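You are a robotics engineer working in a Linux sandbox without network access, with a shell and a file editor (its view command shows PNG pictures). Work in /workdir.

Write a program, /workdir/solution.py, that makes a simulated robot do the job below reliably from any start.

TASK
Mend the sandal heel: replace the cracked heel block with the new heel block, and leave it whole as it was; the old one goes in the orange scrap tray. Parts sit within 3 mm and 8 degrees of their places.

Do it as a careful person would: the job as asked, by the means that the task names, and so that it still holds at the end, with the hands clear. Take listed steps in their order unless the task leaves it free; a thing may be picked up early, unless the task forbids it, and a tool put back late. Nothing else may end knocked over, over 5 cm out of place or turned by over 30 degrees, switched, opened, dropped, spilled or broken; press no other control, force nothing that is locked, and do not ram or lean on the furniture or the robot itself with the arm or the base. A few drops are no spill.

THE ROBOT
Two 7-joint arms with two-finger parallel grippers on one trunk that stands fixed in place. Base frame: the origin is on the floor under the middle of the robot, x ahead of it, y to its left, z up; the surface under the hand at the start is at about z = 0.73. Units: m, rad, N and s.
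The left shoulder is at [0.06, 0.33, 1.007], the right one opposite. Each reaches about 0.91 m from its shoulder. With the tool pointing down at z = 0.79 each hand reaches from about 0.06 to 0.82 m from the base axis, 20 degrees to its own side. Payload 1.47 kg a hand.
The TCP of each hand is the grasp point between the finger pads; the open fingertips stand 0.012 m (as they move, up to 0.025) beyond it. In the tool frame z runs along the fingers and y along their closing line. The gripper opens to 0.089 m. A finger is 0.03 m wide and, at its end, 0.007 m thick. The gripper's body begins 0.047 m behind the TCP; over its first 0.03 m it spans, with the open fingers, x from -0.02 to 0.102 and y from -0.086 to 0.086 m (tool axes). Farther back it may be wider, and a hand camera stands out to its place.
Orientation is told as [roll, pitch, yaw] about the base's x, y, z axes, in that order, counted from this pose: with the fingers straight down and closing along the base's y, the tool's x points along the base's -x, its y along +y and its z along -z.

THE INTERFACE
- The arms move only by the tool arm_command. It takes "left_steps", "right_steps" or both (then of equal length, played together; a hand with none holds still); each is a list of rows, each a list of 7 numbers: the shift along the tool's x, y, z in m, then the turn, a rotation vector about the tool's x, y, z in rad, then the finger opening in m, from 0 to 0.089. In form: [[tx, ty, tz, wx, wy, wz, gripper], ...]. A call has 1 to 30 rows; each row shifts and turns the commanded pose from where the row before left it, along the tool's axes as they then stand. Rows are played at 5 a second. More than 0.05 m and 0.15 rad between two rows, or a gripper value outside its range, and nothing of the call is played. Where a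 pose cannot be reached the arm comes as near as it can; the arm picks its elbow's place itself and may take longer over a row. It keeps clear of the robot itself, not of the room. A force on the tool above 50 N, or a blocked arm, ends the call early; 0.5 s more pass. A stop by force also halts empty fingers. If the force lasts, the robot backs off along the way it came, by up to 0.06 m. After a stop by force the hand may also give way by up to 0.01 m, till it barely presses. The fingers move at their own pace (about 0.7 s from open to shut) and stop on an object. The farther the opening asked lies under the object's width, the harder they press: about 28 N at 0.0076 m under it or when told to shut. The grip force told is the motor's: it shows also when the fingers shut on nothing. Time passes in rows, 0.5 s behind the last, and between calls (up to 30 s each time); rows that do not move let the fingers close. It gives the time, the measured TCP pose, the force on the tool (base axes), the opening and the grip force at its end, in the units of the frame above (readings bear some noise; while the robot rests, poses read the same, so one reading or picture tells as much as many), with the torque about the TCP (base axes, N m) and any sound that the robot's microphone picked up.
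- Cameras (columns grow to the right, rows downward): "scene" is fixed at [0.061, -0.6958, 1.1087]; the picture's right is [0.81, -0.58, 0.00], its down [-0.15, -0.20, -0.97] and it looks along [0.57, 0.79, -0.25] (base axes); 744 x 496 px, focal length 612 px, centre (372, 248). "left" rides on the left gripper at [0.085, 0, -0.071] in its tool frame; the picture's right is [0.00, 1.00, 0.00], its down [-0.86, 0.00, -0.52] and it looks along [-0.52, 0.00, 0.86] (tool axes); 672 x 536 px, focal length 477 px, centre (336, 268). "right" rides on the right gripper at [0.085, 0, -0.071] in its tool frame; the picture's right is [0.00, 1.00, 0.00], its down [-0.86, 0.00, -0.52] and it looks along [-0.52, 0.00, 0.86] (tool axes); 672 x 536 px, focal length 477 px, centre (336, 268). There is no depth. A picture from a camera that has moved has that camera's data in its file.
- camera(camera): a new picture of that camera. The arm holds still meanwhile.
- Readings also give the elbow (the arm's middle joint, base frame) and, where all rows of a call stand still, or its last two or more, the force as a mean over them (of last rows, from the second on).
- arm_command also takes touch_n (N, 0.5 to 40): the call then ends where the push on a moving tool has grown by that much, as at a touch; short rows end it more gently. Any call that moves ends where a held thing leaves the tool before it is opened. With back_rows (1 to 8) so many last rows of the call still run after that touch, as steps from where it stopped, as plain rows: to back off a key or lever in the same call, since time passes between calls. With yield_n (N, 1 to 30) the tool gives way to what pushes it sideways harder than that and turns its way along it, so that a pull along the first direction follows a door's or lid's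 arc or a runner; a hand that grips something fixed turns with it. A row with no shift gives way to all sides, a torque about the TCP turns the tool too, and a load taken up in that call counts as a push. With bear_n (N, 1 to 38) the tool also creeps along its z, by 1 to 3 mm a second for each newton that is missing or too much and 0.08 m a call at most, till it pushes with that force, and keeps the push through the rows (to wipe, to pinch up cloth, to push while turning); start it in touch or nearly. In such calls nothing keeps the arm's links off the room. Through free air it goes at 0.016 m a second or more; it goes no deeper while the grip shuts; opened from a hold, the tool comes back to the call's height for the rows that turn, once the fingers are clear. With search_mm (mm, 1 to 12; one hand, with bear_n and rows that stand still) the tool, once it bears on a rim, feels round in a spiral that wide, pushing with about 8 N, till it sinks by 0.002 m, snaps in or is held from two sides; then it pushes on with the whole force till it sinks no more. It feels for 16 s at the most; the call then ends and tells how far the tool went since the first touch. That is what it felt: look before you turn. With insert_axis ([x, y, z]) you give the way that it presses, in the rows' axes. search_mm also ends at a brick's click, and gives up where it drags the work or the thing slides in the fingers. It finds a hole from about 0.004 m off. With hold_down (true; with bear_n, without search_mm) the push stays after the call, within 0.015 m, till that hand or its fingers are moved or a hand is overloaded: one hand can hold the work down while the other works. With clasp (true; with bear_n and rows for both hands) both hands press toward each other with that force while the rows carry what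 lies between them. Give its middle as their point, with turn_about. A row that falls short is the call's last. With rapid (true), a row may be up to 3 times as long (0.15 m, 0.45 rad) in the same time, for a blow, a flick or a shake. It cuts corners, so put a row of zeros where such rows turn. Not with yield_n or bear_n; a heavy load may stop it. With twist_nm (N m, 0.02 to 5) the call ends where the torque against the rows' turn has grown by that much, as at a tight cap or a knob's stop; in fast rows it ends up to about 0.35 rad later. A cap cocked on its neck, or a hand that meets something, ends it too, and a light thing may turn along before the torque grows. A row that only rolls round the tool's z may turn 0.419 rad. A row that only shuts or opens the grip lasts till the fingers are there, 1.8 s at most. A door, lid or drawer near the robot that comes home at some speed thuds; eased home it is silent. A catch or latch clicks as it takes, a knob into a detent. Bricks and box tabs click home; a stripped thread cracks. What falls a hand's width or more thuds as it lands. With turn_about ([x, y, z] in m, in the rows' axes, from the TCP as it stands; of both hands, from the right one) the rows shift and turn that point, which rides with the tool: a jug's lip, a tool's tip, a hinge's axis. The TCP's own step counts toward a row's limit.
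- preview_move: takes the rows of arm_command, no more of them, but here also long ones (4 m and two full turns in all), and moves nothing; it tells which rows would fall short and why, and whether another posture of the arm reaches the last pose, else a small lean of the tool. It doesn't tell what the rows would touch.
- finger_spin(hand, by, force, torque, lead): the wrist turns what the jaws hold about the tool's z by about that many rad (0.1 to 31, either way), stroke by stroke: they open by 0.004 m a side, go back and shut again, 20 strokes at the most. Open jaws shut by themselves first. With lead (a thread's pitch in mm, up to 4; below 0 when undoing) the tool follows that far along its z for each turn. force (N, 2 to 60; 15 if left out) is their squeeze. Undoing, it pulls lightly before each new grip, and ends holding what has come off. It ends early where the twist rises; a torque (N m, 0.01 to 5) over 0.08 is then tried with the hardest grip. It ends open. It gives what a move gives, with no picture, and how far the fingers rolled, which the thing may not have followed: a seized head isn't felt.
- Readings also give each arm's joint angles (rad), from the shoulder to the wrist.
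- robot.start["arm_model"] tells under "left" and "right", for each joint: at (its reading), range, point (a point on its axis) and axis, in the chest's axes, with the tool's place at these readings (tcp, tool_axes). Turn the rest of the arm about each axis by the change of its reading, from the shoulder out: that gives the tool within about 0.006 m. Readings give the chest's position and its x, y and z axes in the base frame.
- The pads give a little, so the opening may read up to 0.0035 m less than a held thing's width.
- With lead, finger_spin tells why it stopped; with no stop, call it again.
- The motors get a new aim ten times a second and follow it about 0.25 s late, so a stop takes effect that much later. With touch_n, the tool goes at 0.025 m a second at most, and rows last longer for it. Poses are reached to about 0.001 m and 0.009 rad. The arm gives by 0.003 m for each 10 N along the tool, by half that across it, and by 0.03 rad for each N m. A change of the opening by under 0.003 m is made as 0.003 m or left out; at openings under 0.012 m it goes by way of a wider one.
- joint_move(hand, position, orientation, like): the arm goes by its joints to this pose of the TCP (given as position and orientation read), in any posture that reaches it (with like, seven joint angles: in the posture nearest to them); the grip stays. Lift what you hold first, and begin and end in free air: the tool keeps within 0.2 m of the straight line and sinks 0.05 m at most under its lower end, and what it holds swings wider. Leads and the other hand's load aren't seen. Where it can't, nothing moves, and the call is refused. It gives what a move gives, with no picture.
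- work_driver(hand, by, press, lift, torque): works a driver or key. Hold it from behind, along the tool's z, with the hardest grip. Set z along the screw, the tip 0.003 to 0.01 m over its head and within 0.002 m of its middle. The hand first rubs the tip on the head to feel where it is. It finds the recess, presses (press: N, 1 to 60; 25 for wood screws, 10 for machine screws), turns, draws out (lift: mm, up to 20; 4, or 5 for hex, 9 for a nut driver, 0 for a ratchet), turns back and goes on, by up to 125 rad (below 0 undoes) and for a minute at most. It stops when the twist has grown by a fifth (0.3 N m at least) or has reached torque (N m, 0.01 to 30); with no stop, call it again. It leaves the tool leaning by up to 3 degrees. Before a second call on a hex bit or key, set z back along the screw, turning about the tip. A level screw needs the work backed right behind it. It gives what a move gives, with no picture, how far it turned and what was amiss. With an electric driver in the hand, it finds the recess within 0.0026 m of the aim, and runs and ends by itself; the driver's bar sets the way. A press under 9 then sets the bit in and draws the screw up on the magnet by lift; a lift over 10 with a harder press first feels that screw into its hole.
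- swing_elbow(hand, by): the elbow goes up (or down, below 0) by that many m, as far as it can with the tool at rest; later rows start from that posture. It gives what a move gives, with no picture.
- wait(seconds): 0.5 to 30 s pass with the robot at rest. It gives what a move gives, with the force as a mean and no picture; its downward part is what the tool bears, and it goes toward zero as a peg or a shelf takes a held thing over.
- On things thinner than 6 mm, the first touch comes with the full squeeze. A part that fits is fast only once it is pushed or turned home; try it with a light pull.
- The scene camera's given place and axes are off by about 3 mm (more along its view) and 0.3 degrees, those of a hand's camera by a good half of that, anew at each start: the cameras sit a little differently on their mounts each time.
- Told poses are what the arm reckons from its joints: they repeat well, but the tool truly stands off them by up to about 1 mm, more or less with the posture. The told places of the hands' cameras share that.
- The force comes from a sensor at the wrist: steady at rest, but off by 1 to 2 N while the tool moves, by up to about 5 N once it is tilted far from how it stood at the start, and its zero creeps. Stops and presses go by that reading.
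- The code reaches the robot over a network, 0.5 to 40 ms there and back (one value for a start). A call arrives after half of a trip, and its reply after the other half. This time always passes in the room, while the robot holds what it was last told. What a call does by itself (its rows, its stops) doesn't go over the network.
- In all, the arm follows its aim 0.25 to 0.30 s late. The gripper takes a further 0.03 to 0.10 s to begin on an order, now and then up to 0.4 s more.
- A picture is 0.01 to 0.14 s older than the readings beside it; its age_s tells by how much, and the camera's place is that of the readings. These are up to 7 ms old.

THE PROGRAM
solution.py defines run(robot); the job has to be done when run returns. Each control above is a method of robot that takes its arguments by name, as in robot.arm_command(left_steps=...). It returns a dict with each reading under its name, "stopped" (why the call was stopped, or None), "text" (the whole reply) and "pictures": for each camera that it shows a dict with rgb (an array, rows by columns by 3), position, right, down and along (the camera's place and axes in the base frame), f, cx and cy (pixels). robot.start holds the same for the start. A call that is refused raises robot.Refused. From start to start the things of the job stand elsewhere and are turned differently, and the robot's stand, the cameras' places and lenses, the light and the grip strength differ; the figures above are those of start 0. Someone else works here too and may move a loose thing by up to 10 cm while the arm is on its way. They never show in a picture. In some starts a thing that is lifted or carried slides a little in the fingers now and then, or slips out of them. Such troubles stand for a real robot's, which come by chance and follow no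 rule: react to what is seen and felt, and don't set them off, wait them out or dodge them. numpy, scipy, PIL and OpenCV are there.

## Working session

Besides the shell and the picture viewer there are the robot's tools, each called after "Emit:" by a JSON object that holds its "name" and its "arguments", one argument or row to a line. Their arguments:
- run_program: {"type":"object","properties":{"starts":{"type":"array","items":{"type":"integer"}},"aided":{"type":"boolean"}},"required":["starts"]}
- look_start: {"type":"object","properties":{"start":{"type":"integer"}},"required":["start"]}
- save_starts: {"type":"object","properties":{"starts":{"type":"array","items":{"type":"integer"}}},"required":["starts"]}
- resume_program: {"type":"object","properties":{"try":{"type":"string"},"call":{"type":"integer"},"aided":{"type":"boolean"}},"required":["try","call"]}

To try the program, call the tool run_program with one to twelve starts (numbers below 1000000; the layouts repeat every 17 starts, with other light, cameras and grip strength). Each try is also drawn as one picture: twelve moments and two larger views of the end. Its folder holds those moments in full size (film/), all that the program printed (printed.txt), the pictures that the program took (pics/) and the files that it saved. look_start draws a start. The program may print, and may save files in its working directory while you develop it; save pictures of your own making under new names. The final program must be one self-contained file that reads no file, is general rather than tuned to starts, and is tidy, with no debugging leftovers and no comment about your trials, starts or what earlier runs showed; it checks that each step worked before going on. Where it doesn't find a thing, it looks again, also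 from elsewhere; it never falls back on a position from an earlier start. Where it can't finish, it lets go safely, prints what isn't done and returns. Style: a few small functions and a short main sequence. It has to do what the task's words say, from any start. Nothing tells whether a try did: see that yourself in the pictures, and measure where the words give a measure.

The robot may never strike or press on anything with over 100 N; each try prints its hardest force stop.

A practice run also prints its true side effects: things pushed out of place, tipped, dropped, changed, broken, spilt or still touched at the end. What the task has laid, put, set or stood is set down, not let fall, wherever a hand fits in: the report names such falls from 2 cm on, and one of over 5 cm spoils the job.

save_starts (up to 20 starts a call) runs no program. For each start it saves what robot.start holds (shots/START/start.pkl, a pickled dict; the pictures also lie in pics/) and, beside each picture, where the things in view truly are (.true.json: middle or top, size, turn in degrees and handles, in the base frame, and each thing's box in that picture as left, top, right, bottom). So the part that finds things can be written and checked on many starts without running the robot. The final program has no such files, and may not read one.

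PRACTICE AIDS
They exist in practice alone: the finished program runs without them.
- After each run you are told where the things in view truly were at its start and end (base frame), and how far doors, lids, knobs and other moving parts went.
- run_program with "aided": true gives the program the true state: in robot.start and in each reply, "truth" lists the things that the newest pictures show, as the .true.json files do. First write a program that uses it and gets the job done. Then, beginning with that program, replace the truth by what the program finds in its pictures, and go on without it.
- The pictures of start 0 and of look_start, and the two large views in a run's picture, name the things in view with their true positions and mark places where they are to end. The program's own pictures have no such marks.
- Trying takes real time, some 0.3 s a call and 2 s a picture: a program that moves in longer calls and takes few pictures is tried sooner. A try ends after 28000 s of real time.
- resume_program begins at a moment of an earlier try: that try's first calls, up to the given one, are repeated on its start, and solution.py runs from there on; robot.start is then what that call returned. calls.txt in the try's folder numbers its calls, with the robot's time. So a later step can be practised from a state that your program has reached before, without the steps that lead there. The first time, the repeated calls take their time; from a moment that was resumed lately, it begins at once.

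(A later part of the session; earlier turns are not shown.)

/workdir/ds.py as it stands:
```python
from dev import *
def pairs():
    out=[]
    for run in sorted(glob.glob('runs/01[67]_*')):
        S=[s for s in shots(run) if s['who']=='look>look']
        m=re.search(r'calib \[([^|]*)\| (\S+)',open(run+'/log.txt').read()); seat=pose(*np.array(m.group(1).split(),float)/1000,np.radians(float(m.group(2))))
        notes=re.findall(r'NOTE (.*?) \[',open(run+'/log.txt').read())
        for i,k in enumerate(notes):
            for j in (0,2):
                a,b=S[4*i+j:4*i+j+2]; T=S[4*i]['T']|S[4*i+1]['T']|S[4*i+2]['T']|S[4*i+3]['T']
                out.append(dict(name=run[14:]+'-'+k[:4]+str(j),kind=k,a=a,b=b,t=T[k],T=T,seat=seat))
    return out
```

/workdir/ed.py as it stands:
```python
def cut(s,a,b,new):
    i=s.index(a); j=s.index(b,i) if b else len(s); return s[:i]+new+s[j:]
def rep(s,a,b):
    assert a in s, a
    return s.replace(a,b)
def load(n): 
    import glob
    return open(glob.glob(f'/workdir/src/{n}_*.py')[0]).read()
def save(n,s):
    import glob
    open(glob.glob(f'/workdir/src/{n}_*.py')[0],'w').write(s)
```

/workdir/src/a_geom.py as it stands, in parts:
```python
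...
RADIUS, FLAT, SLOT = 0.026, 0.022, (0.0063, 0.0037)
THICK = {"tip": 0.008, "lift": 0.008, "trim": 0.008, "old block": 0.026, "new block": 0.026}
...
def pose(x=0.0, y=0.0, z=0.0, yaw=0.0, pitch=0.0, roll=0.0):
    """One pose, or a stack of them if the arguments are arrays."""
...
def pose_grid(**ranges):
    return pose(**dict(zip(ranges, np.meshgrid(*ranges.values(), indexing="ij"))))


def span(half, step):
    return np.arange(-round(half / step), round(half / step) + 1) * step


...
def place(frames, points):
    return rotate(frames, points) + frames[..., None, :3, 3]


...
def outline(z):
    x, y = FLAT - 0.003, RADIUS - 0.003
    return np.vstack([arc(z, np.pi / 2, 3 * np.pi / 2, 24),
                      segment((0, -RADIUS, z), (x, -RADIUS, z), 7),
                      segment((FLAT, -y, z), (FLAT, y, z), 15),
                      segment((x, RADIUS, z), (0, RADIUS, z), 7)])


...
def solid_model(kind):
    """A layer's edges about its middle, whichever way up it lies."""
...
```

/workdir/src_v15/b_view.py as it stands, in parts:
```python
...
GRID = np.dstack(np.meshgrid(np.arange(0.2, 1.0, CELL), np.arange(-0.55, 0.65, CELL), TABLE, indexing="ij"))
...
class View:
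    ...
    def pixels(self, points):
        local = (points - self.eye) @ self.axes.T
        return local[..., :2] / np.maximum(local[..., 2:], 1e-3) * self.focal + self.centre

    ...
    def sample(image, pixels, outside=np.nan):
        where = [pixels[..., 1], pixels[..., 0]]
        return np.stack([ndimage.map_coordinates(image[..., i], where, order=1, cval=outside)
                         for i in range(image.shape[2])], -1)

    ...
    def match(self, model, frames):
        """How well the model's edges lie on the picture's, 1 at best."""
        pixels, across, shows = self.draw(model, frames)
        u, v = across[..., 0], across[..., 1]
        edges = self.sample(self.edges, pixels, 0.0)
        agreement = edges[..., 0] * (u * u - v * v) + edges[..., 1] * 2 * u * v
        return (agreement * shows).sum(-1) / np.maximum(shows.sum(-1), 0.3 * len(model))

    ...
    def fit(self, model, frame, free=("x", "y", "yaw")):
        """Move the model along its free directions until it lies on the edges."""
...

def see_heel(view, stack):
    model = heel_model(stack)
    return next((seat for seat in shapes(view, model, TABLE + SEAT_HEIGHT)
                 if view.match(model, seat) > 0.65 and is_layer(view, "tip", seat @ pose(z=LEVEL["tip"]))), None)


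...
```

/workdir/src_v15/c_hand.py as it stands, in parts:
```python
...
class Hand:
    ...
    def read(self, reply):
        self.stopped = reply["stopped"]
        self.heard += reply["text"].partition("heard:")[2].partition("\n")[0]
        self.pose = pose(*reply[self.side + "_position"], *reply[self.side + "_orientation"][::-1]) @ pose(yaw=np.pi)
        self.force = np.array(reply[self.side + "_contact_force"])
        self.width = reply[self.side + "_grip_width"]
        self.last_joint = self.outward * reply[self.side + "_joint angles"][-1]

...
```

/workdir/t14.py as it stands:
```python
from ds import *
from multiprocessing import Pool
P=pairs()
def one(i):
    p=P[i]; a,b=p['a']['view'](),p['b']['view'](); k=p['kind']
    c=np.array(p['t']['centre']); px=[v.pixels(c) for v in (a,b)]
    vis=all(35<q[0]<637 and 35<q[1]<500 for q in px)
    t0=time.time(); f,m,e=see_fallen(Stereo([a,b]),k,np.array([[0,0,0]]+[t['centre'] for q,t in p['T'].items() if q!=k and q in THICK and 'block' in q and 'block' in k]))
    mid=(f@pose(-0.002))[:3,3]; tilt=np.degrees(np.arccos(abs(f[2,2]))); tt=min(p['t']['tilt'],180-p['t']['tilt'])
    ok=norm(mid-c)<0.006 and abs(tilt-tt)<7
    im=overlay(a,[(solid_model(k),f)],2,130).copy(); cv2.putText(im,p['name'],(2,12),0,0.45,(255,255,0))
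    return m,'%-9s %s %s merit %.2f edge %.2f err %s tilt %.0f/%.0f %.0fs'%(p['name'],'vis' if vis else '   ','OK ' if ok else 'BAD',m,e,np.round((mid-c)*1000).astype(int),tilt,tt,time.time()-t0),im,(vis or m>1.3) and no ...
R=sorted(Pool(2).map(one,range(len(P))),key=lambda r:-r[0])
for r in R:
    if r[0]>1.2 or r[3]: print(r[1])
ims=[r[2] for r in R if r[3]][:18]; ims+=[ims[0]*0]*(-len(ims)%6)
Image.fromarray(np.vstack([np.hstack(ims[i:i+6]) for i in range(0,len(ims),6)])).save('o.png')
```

View /workdir/o.png

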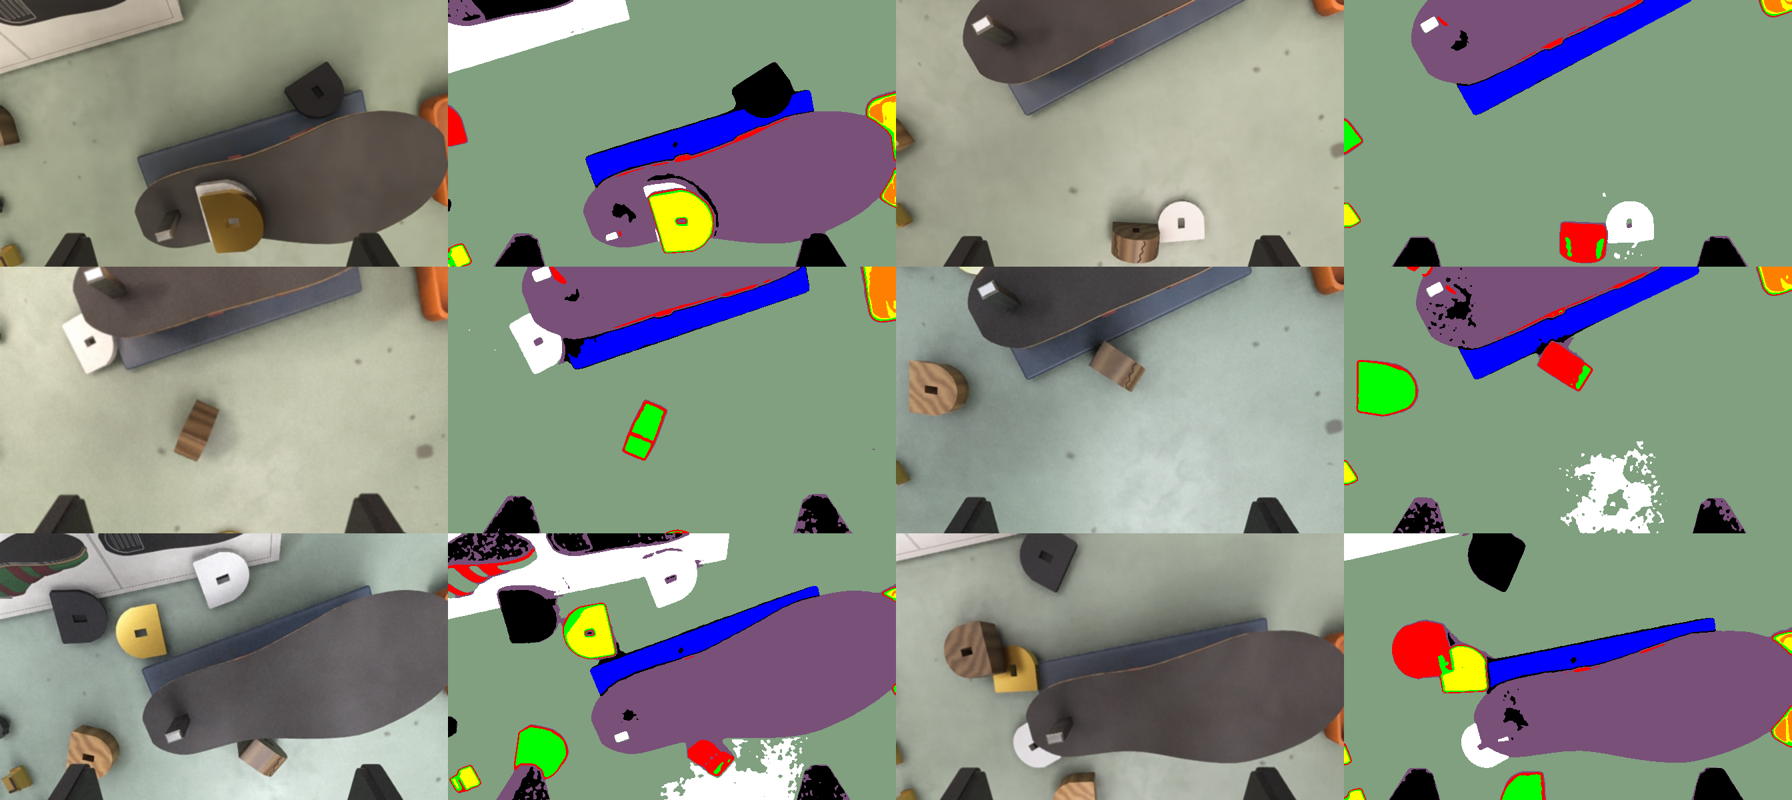

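```bash
top -bn1 | head -12; sleep 60; cat /tmp/bash_jobs.1000/6270c5f33ad6/stdout /tmp/bash_jobs.1000/6270c5f33ad6/stderr
```

```text
top - 09:55:25 up  1:49,  0 users,  load average: 0.04, 0.96, 0.84
Tasks: 85 total, 1 running, 84 sleep, 0 d-sleep, 0 stopped, 0 zombie
%Cpu(s):  0.0 us,  0.0 sy,  0.0 ni,100.0 id,  0.0 wa,  0.0 hi,  0.0 si,  0.0 st 
MiB Mem :   3984.7 total,   3747.3 free,    318.3 used,     86.3 buff/cache     
MiB Swap:      0.0 total,      0.0 free,      0.0 used.   3666.4 avail Mem 

  PID USER      PR  NI    VIRT    RES    SHR S  %CPU  %MEM     TIME+ COMMAND
 4072 agent     20   0    8484   5604   3348 R   4.9   0.1   0:00.01 top
    1 root      10 -10   65736  13560   9956 S   0.0   0.3   0:40.00 process_a+
    2 root      20   0       0      0      0 S   0.0   0.0   0:00.00 kthreadd
    3 root      20   0       0      0      0 S   0.0   0.0   0:00.00 pool_work+
    4 root       0 -20       0      0      0 I   0.0   0.0   0:00.00 kworker/R+
```

```bash
kill -- -$(cat /tmp/bash_jobs.1000/6270c5f33ad6/pid); cat /tmp/bash_jobs.1000/6270c5f33ad6/std*; cd /workdir; sed -i 's/^R=sorted(Pool(2).map(one,range(len(P)))/R=sorted(map(one,range(len(P))[eval(sys.argv[1])])/' t14.py; timeout 200 python3 -m cProfile -s tottime t14.py "slice(0,4)" 2>&1 | head -24
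```

```text
(no output)
```

```bash
cd /workdir; (ulimit -v 3000000; timeout 200 python3 t14.py "slice(0,2)" 2>&1 | tail -12)
```

```text
Traceback (most recent call last):
  File "/workdir/t14.py", line 13, in <module>
    R=sorted(map(one,range(len(P))[eval(sys.argv[1])]),key=lambda r:-r[0])
  File "/workdir/t14.py", line 8, in one
    t0=time.time(); f,m,e=see_fallen(Stereo([a,b]),k,np.array([[0,0,0]]+[t['centre'] for q,t in p['T'].items() if q!=k and q in THICK and 'block' in q and 'block' in k]))
                          ~~~~~~~~~~^^^^^^^^^^^^^^^^^^^^^^^^^^^^^^^^^^^^^^^^^^^^^^^^^^^^^^^^^^^^^^^^^^^^^^^^^^^^^^^^^^^^^^^^^^^^^^^^^^^^^^^^^^^^^^^^^^^^^^^^^^^^^^^^^^^^^^
  File "<string>", line 319, in see_fallen
  File "<string>", line 307, in merit
  File "<string>", line 69, in place
numpy._core._exceptions._ArrayMemoryError: Unable to allocate 1.34 GiB for an array with shape (100, 20000, 30, 3) and data type float64
```

```bash
cd /workdir && python3 - <<'E'
from ed import *
s=load('b')
s=cut(s,"    tilts = [0.15","    frames = np.array([pair.fit",'''    tilts = [0.15, 0.4, 0.7, 1.0] + [1.3, np.pi / 2] * 2 * (THICK[kind] > 0.02)
    attitudes = pose_grid(yaw=span(3, 0.3), pitch=tilts)[:, None] @ pose(yaw=span(3, 0.3))
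    tries = pose(*points.T)[:, None] @ random.choice(attitudes.reshape(-1, 4, 4), (len(points), 200))
    for count, spread in zip((80, 60, 40, 25, 16, 10, 6, 6), (1, 1, 0.8, 0.6, 0.5, 0.4, 0.25, 0.2)):
        merits = merit(tries)
        frames = tries[np.arange(len(tries)), merits.argmax(1)][np.argsort(-merits.max(1))[:count]]
        steps = random.normal(0, np.outer((0.003, 0.003, 0.005, 0.5, 0.25, 0.25), np.linspace(0, spread ** 2, 100) ** 0.5))
        tries = frames[:, None] @ pose(*steps)
''')
save('b',s)
E
sed -i 's/^R=sorted(map(one/R=sorted(Pool(2).map(one/' t14.py; (ulimit -v 3000000; OMP_NUM_THREADS=1 timeout 560 python3 t14.py "slice(0,None)" 2>&1 | tail -70)
```

```text
46-lift2  vis OK  merit 1.95 edge 0.98 err [-1 -1  2] tilt 2/0 5s
41-tip2   vis OK  merit 1.94 edge 0.94 err [ 0 -1 -1] tilt 29/30 4s
43-tip2   vis OK  merit 1.89 edge 0.93 err [-1  0 -1] tilt 20/20 4s
43-trim2  vis OK  merit 1.89 edge 0.91 err [-2 -1 -1] tilt 22/22 5s
35-tip2   vis OK  merit 1.88 edge 0.83 err [ 1  0 -1] tilt 17/14 5s
43-lift2  vis OK  merit 1.88 edge 0.92 err [-1  0 -1] tilt 21/22 4s
37-lift0  vis OK  merit 1.88 edge 0.92 err [1 0 0] tilt 1/0 7s
40-new 2  vis OK  merit 1.87 edge 0.89 err [ 0  1 -1] tilt 1/0 5s
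41-trim2  vis OK  merit 1.87 edge 0.95 err [-1 -1  0] tilt 2/0 4s
48-new 0  vis OK  merit 1.86 edge 0.87 err [0 1 1] tilt 1/0 4s
48-lift0  vis OK  merit 1.86 edge 0.90 err [0 1 1] tilt 15/16 4s
48-old 0      BAD merit 1.86 edge 0.87 err [-183  -64   -4] tilt 1/13 4s
48-old 2  vis OK  merit 1.83 edge 0.90 err [0 0 1] tilt 12/13 4s
46-old 2  vis OK  merit 1.82 edge 0.87 err [-1 -1  2] tilt 1/0 4s
41-new 0  vis OK  merit 1.81 edge 0.89 err [ 1 -1 -1] tilt 0/0 4s
43-new 0  vis OK  merit 1.81 edge 0.88 err [-2  0 -1] tilt 1/0 5s
48-tip2       OK  merit 1.79 edge 0.80 err [0 0 2] tilt 4/0 4s
46-new 2  vis OK  merit 1.78 edge 0.83 err [-1 -1  1] tilt 1/0 4s
38-old 2  vis OK  merit 1.75 edge 0.75 err [1 1 0] tilt 90/90 4s
37-new 2  vis OK  merit 1.73 edge 0.86 err [0 0 1] tilt 0/0 4s
37-old 2      OK  merit 1.73 edge 0.80 err [0 0 0] tilt 90/90 5s
37-tip2   vis BAD merit 1.72 edge 0.72 err [1 0 1] tilt 21/0 4s
38-lift0  vis OK  merit 1.66 edge 0.83 err [0 1 2] tilt 16/17 4s
41-new 2  vis OK  merit 1.65 edge 0.83 err [ 0 -1 -1] tilt 0/0 4s
46-new 0  vis OK  merit 1.61 edge 0.78 err [-1 -1  1] tilt 1/0 4s
37-old 0  vis OK  merit 1.57 edge 0.67 err [0 0 0] tilt 87/90 4s
38-old 0  vis OK  merit 1.56 edge 0.60 err [ 1  0 -1] tilt 90/90 5s
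43-old 0      BAD merit 1.55 edge 0.62 err [-158  -82   12] tilt 11/0 5s
46-tip0   vis BAD merit 1.51 edge 0.56 err [-4  0  5] tilt 24/0 4s
44-new 2  vis OK  merit 1.50 edge 0.68 err [0 0 0] tilt 79/79 4s
48-new 2  vis BAD merit 1.47 edge 0.56 err [ 3  1 -1] tilt 24/0 4s
41-old 0  vis BAD merit 1.47 edge 0.49 err [ 65 180 -22] tilt 83/90 5s
43-old 2      BAD merit 1.43 edge 0.45 err [-157  -86    4] tilt 88/0 5s
41-old 2  vis BAD merit 1.43 edge 0.48 err [ 64 179 -20] tilt 88/90 5s
43-new 2      BAD merit 1.42 edge 0.71 err [  8  -3 -10] tilt 86/0 4s
38-tip2       BAD merit 1.40 edge 0.40 err [ -5   4 -19] tilt 89/50 6s
49-new 0  vis BAD merit 1.39 edge 0.39 err [  22    7 -127] tilt 90/0 4s
46-tip2   vis BAD merit 1.39 edge 0.50 err [1 1 0] tilt 36/0 5s
49-new 2  vis BAD merit 1.38 edge 0.38 err [ -55    7 -119] tilt 90/0 4s
40-trim2  vis BAD merit 1.38 edge 0.52 err [ -4   1 -13] tilt 27/20 4s
36-new 2  vis BAD merit 1.32 edge 0.42 err [ -1  -6 -22] tilt 16/23 5s
48-trim2  vis OK  merit 1.31 edge 0.94 err [0 0 1] tilt 18/19 4s
38-new 2      BAD merit 1.28 edge 0.63 err [ -7  -7 -10] tilt 86/0 5s
35-tip0       BAD merit 1.27 edge 0.29 err [-262  235 -143] tilt 89/14 4s
41-lift2  vis BAD merit 1.26 edge 0.29 err [24 72 -2] tilt 90/40 4s
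38-lift2  vis BAD merit 1.25 edge 0.33 err [154  48  12] tilt 89/17 5s
43-tip0       BAD merit 1.23 edge 0.26 err [-277  398   -2] tilt 88/20 4s
48-lift2  vis BAD merit 1.23 edge 0.40 err [219  48   1] tilt 81/16 4s
37-lift2  vis BAD merit 1.22 edge 0.22 err [403 143  18] tilt 88/0 4s
47-new 2  vis BAD merit 1.07 edge 0.39 err [ -6   1 -21] tilt 88/41 4s
```

View /workdir/o.png

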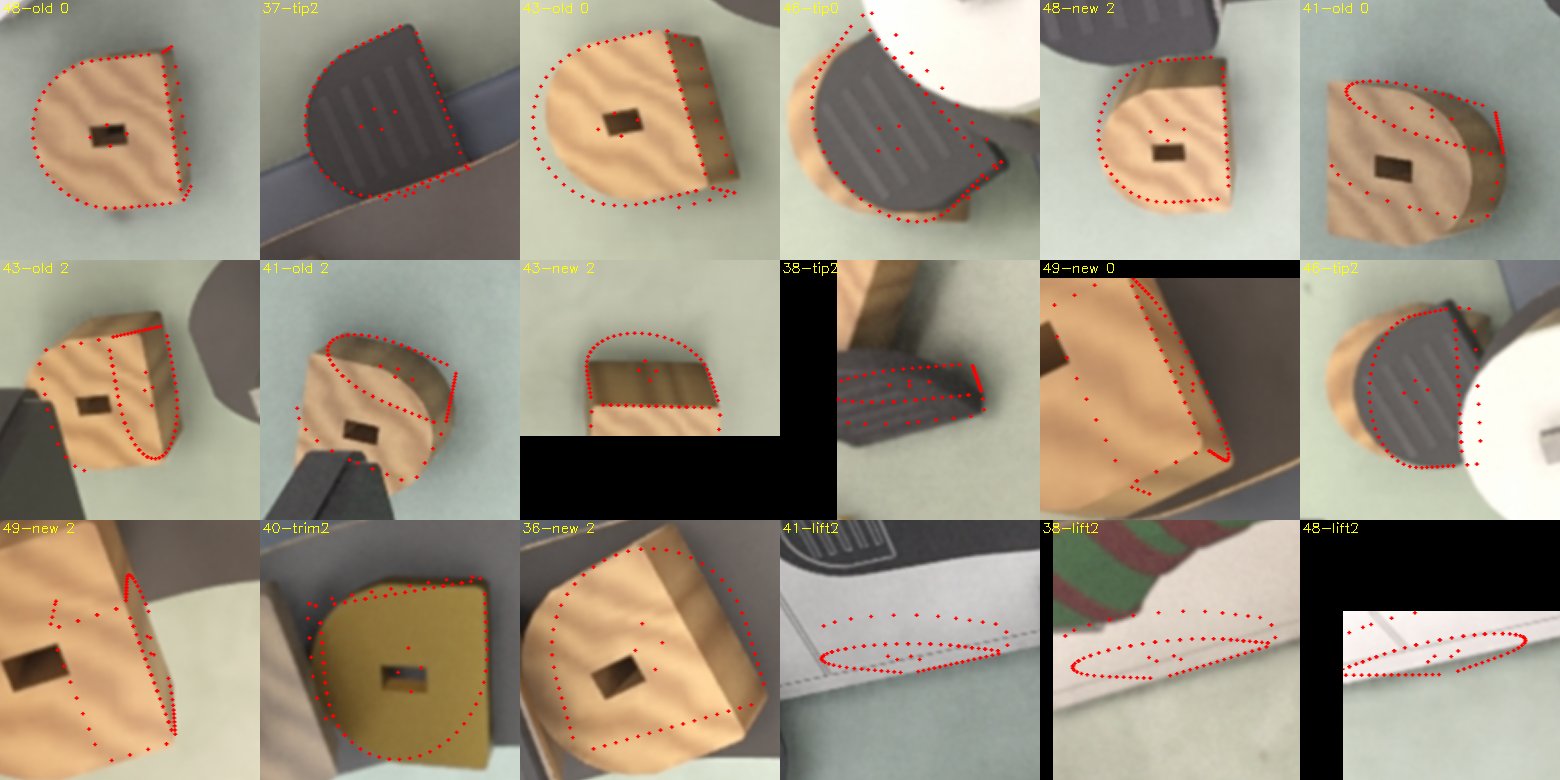

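```bash
cd /workdir && python3 - <<'E'
from ed import *
s=load('b')
s=cut(s,"def see_fallen(","def see_heel(",'''def fills(view, mask, kind, middles):
    """How well a layer's silhouette fills a patch of the mask, 1 at best."""
    ring, eye = outline(0)[::3, 0], place(inv(middles), view.eye[None])
    face = -np.sign((ring * eye).sum(-1, keepdims=True) * eye) * (0, 0, 1)
    inner, outer = [view.sample(mask, view.pixels(place(middles, rim)))
                    for rim in (ring * (1 + gap / RADIUS) + face * (THICK[kind] / 2 + gap) for gap in (-0.003, 0.003))]
    return np.nan_to_num(inner - outer).mean((-1, -2))


def see_fallen(pair, kind, elsewhere):
    """The likeliest pose of the middle of a layer that may lie anyhow, and its merit, 2 at best."""
    masks = [cv2.GaussianBlur(1.0 * has_colour(kind, view.tints()), (0, 0), 3)[..., None] for view in pair.views]
    model, random = solid_model(kind), np.random.default_rng(0)

    def filling(middles):
        return np.mean([fills(view, mask, kind, middles) for view, mask in zip(pair.views, masks)], 0)

    def merit(middles):
        return (filling(middles) + pair.match(model[::2], middles)) * elsewhere(middles[..., :3, 3])

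    points = (GRID[::3, ::3, None] + np.arange(0.005, 0.16, 0.012)[:, None] * (0, 0, 1)).reshape(-1, 3)
    coloured = np.min([view.sample(mask, view.pixels(points), 0.0) for view, mask in zip(pair.views, masks)], (0, 2))
    seeds = pose(*points[np.argsort(-coloured * elsewhere(points))[:8000]].T)
    tilts = [0.15, 0.4, 0.7, 1.0] + [1.3, np.pi / 2] * 2 * (THICK[kind] > 0.02)
    attitudes = (pose_grid(yaw=span(3, 0.3), pitch=tilts)[:, None] @ pose(yaw=span(3, 0.3))).reshape(-1, 4, 4)
    tries = seeds[:, None] @ random.choice(attitudes, (len(seeds), 4))
    tries = seeds[np.argsort(-filling(tries).max(1))[:100], None] @ random.choice(attitudes, (100, 200))
    for count, spread in zip((80, 60, 40, 25, 16, 12, 10, 8), (1, 1, 0.8, 0.6, 0.5, 0.4, 0.25, 0.2)):
        merits = merit(tries)
        middles = tries[np.arange(len(tries)), merits.argmax(1)][np.argsort(-merits.max(1))[:count]]
        sizes = np.outer((0.003, 0.003, 0.005, 0.5, 0.25, 0.25), spread * np.linspace(0, 1, 100) ** 0.5)
        tries = middles[:, None] @ pose(*random.normal(0, sizes))
    best = max((pair.fit(model, middle, ("x", "y", "z", "yaw", "pitch", "roll")) for middle in middles), key=merit)
    return best, merit(best), pair.match(model, best)


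''')
save('b',s)
s=open('t14.py').read()
s=rep(s,"np.array([[0,0,0]]+[t['centre'] for q,t in p['T'].items() if q!=k and q in THICK and 'block' in q and 'block' in k]))","lambda x:norm(x[...,:2]-oth,axis=-1)>0.04)")
s=rep(s,"    t0=time.time();","    oth=next(q['t']['centre'][:2] for q in P if q['name'][:6]==p['name'][:3]+'new') if k=='old block' and p['name'][:2]!='43' else (0.687,0.283) if k=='old block' else (0,0)\n    t0=time.time();")
s=rep(s,"(vis or m>1.3) and not ok","(vis or m>1.0) and not ok")
s=rep(s,"    if r[0]>1.2 or r[3]: print(r[1])","    if r[3] or (r[0]<1.5 and 'OK' in r[1]): print(r[1])\nprint(sum('OK' in r[1] for r in R))")
open('t14.py','w').write(s)
E
(ulimit -v 3000000; OMP_NUM_THREADS=1 timeout 560 python3 t14.py "slice(0,None)" 2>&1 | tail -70)
```

```text
multiprocessing.pool.RemoteTraceback: 
"""
Traceback (most recent call last):
  File "/workdir/t14.py", line 12, in one
    im=overlay(a,[(solid_model(k),f)],2,130).copy(); cv2.putText(im,p['name'],(2,12),0,0.45,(255,255,0))
                                                     ~~~~~~~~~~~^^^^^^^^^^^^^^^^^^^^^^^^^^^^^^^^^^^^^^^^
cv2.error: OpenCV(4.12.0) :-1: error: (-5:Bad argument) in function 'putText'
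> Overload resolution failed:
>  - Layout of the output array img is incompatible with cv::Mat
>  - Expected Ptr<cv::UMat> for argument 'img'

"""

The above exception was the direct cause of the following exception:

Traceback (most recent call last):
  File "/workdir/t14.py", line 14, in <module>
    R=sorted(Pool(2).map(one,range(len(P))[eval(sys.argv[1])]),key=lambda r:-r[0])
             ~~~~~~~~~~~^^^^^^^^^^^^^^^^^^^^^^^^^^^^^^^^^^^^^^
cv2.error: OpenCV(4.12.0) :-1: error: (-5:Bad argument) in function 'putText'
> Overload resolution failed:
>  - Layout of the output array img is incompatible with cv::Mat
>  - Expected Ptr<cv::UMat> for argument 'img'
```

View /workdir/o.png

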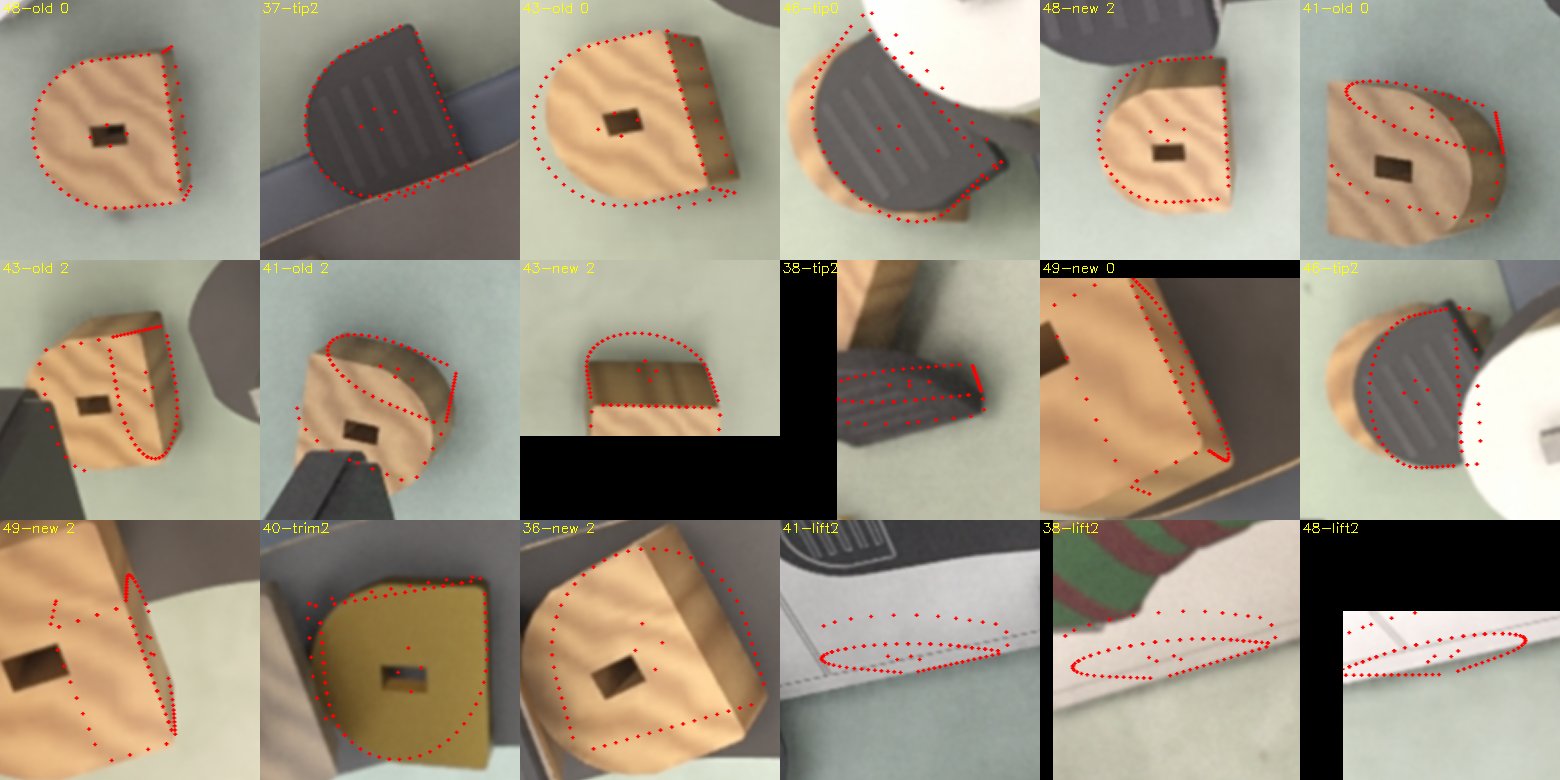

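```bash
cd /workdir && sed -i 's/2,130).copy(); cv2.putText/2,130).copy(); im=im if im.shape==(260,260,3) else np.zeros((260,260,3),np.uint8); cv2.putText/' t14.py && (ulimit -v 3000000; OMP_NUM_THREADS=1 timeout 560 python3 t14.py "slice(0,None)" 2>&1 | tail -40)
```

```text
37-tip2   vis BAD merit 1.53 edge 0.72 err [1 1 2] tilt 24/0 4s
48-trim2  vis OK  merit 1.49 edge 0.94 err [0 0 1] tilt 18/19 4s
41-lift2  vis OK  merit 1.47 edge 0.93 err [-1 -1  0] tilt 40/40 4s
48-tip2       BAD merit 1.42 edge 0.78 err [0 0 1] tilt 12/0 4s
38-old 0  vis OK  merit 1.40 edge 0.55 err [1 0 1] tilt 90/90 4s
37-old 2      OK  merit 1.38 edge 0.80 err [0 0 0] tilt 90/90 4s
46-tip0   vis BAD merit 1.38 edge 0.67 err [-1  0 -3] tilt 13/0 5s
46-tip2   vis OK  merit 1.34 edge 0.69 err [-1  0  0] tilt 5/0 4s
40-lift2      BAD merit 1.34 edge 0.90 err [-139 -183  114] tilt 2/0 5s
37-lift2  vis BAD merit 1.33 edge 0.90 err [230  59 115] tilt 1/0 4s
38-tip2       OK  merit 1.32 edge 0.63 err [-1  3 -2] tilt 49/50 4s
44-new 2  vis OK  merit 1.32 edge 0.57 err [ 1  2 -3] tilt 83/79 4s
38-lift2  vis OK  merit 1.31 edge 0.66 err [0 1 1] tilt 16/17 4s
37-trim2  vis OK  merit 1.22 edge 0.97 err [0 1 1] tilt 2/0 4s
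48-lift2  vis OK  merit 1.21 edge 0.60 err [1 0 2] tilt 17/16 4s
38-new 2      BAD merit 1.20 edge 0.66 err [-6 -5 -8] tilt 82/0 4s
41-old 0  vis OK  merit 1.20 edge 0.44 err [-1 -1 -1] tilt 90/90 4s
43-new 2      BAD merit 1.08 edge 0.67 err [ 3 -4 -6] tilt 73/0 4s
38-trim0  vis OK  merit 1.07 edge 0.94 err [-1  1 -2] tilt 2/0 4s
49-new 0  vis BAD merit 1.03 edge 0.40 err [ -3   3 -20] tilt 72/0 4s
41-old 2  vis BAD merit 0.93 edge 0.92 err [161  79 -31] tilt 1/90 5s
46-trim0  vis OK  merit 0.92 edge 0.68 err [-1 -1  1] tilt 3/0 4s
48-trim0      OK  merit 0.61 edge 0.30 err [-1 -1  5] tilt 20/19 4s
41
```

```bash
cd /workdir && grep -h "^   seat [0-9]" runs/01[2-7]_*/log.txt | awk '{printf "%s %.2f\n",$2,$NF}' | sort | awk '{a[$1]=a[$1]" "$2} END{for(k in a) print k, substr(a[k],1,100)}'; grep -h "pull_tip>shift>move.*touch" runs/015_*/log.txt | cut -c1-100 | head -3; grep -h "   pick\|   locate" runs/01[45]_*/log.txt | sed 's/\[[^]]*\]//g' | awk '{printf "%s %s %.2f\n",$1,$2,$NF}' | sort | awk '{k=$1" "$2; a[k]=a[k]" "$3} END{for(k in a) print k, substr(a[k],1,60)}'
```

```text
0  0.68 0.75 0.77 0.83 0.83 0.86 0.86 0.90 0.93
1  0.79 0.79 0.80 0.81 0.81 0.84 0.87 0.88 0.88 0.88 0.89 0.89 0.89 0.89 0.89 0.90 0.90 0.90 0.91 0.91
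2  0.71 0.83 0.83 0.85 0.85 0.86 0.86 0.87 0.87 0.87 0.88 0.88 0.89 0.89 0.89 0.90 0.91 0.91 0.91 0.91
3  0.77 0.77 0.77 0.77 0.78 0.78 0.79 0.79 0.79 0.80 0.81 0.81 0.81 0.81 0.81 0.82 0.82 0.82 0.83 0.83
4  0.85 0.86 0.86 0.86 0.87 0.87 0.87 0.87 0.87 0.87 0.88 0.88 0.88 0.88 0.88 0.88 0.89 0.89
30 t55 R bring>unstack>pull_tip>shift>move 21 {'touch_n': 3} [0.6448, -0.0056, 0.8706] [0.702, 0.004
34 t62 R bring>unstack>pull_tip>shift>move 21 {'touch_n': 3} [0.6955, 0.0934, 0.8702] [0.698, 0.0, -
28 t52 R bring>unstack>pull_tip>shift>move 21 {'touch_n': 3} [0.597, 0.0415, 0.871] [0.699, 0.002, -
locate tip  0.92 0.93 0.94 0.94 0.94 0.94 0.94 0.95 0.95 0.95
pick trim  0.93 0.94 0.94 0.94 0.94 0.94 0.95 0.95 0.95 0.96
pick old  0.64 0.80 0.81 0.81 0.85 0.90 0.94 0.94 0.95 0.96
pick lift  0.83 0.83 0.84 0.85 0.87 0.91 0.92 0.93 0.94 0.95
locate old  0.75 0.77 0.78 0.84 0.84 0.84 0.92 0.93 0.94 0.94 0.95 0.95
locate trim  0.54 0.93 0.94 0.94 0.94 0.94 0.95 0.95 0.95 0.95 0.97
locate lift  0.13 0.83 0.84 0.84 0.85 0.86 0.88 0.93 0.94 0.95 0.96
pick new  0.91 0.91 0.91 0.92 0.92 0.92 0.92 0.93 0.93 0.93 0.93 0.94
pick tip  0.96 0.97 0.97 0.97 0.97 0.97 0.97 0.98 0.98
locate new  0.11 0.13 0.29
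```

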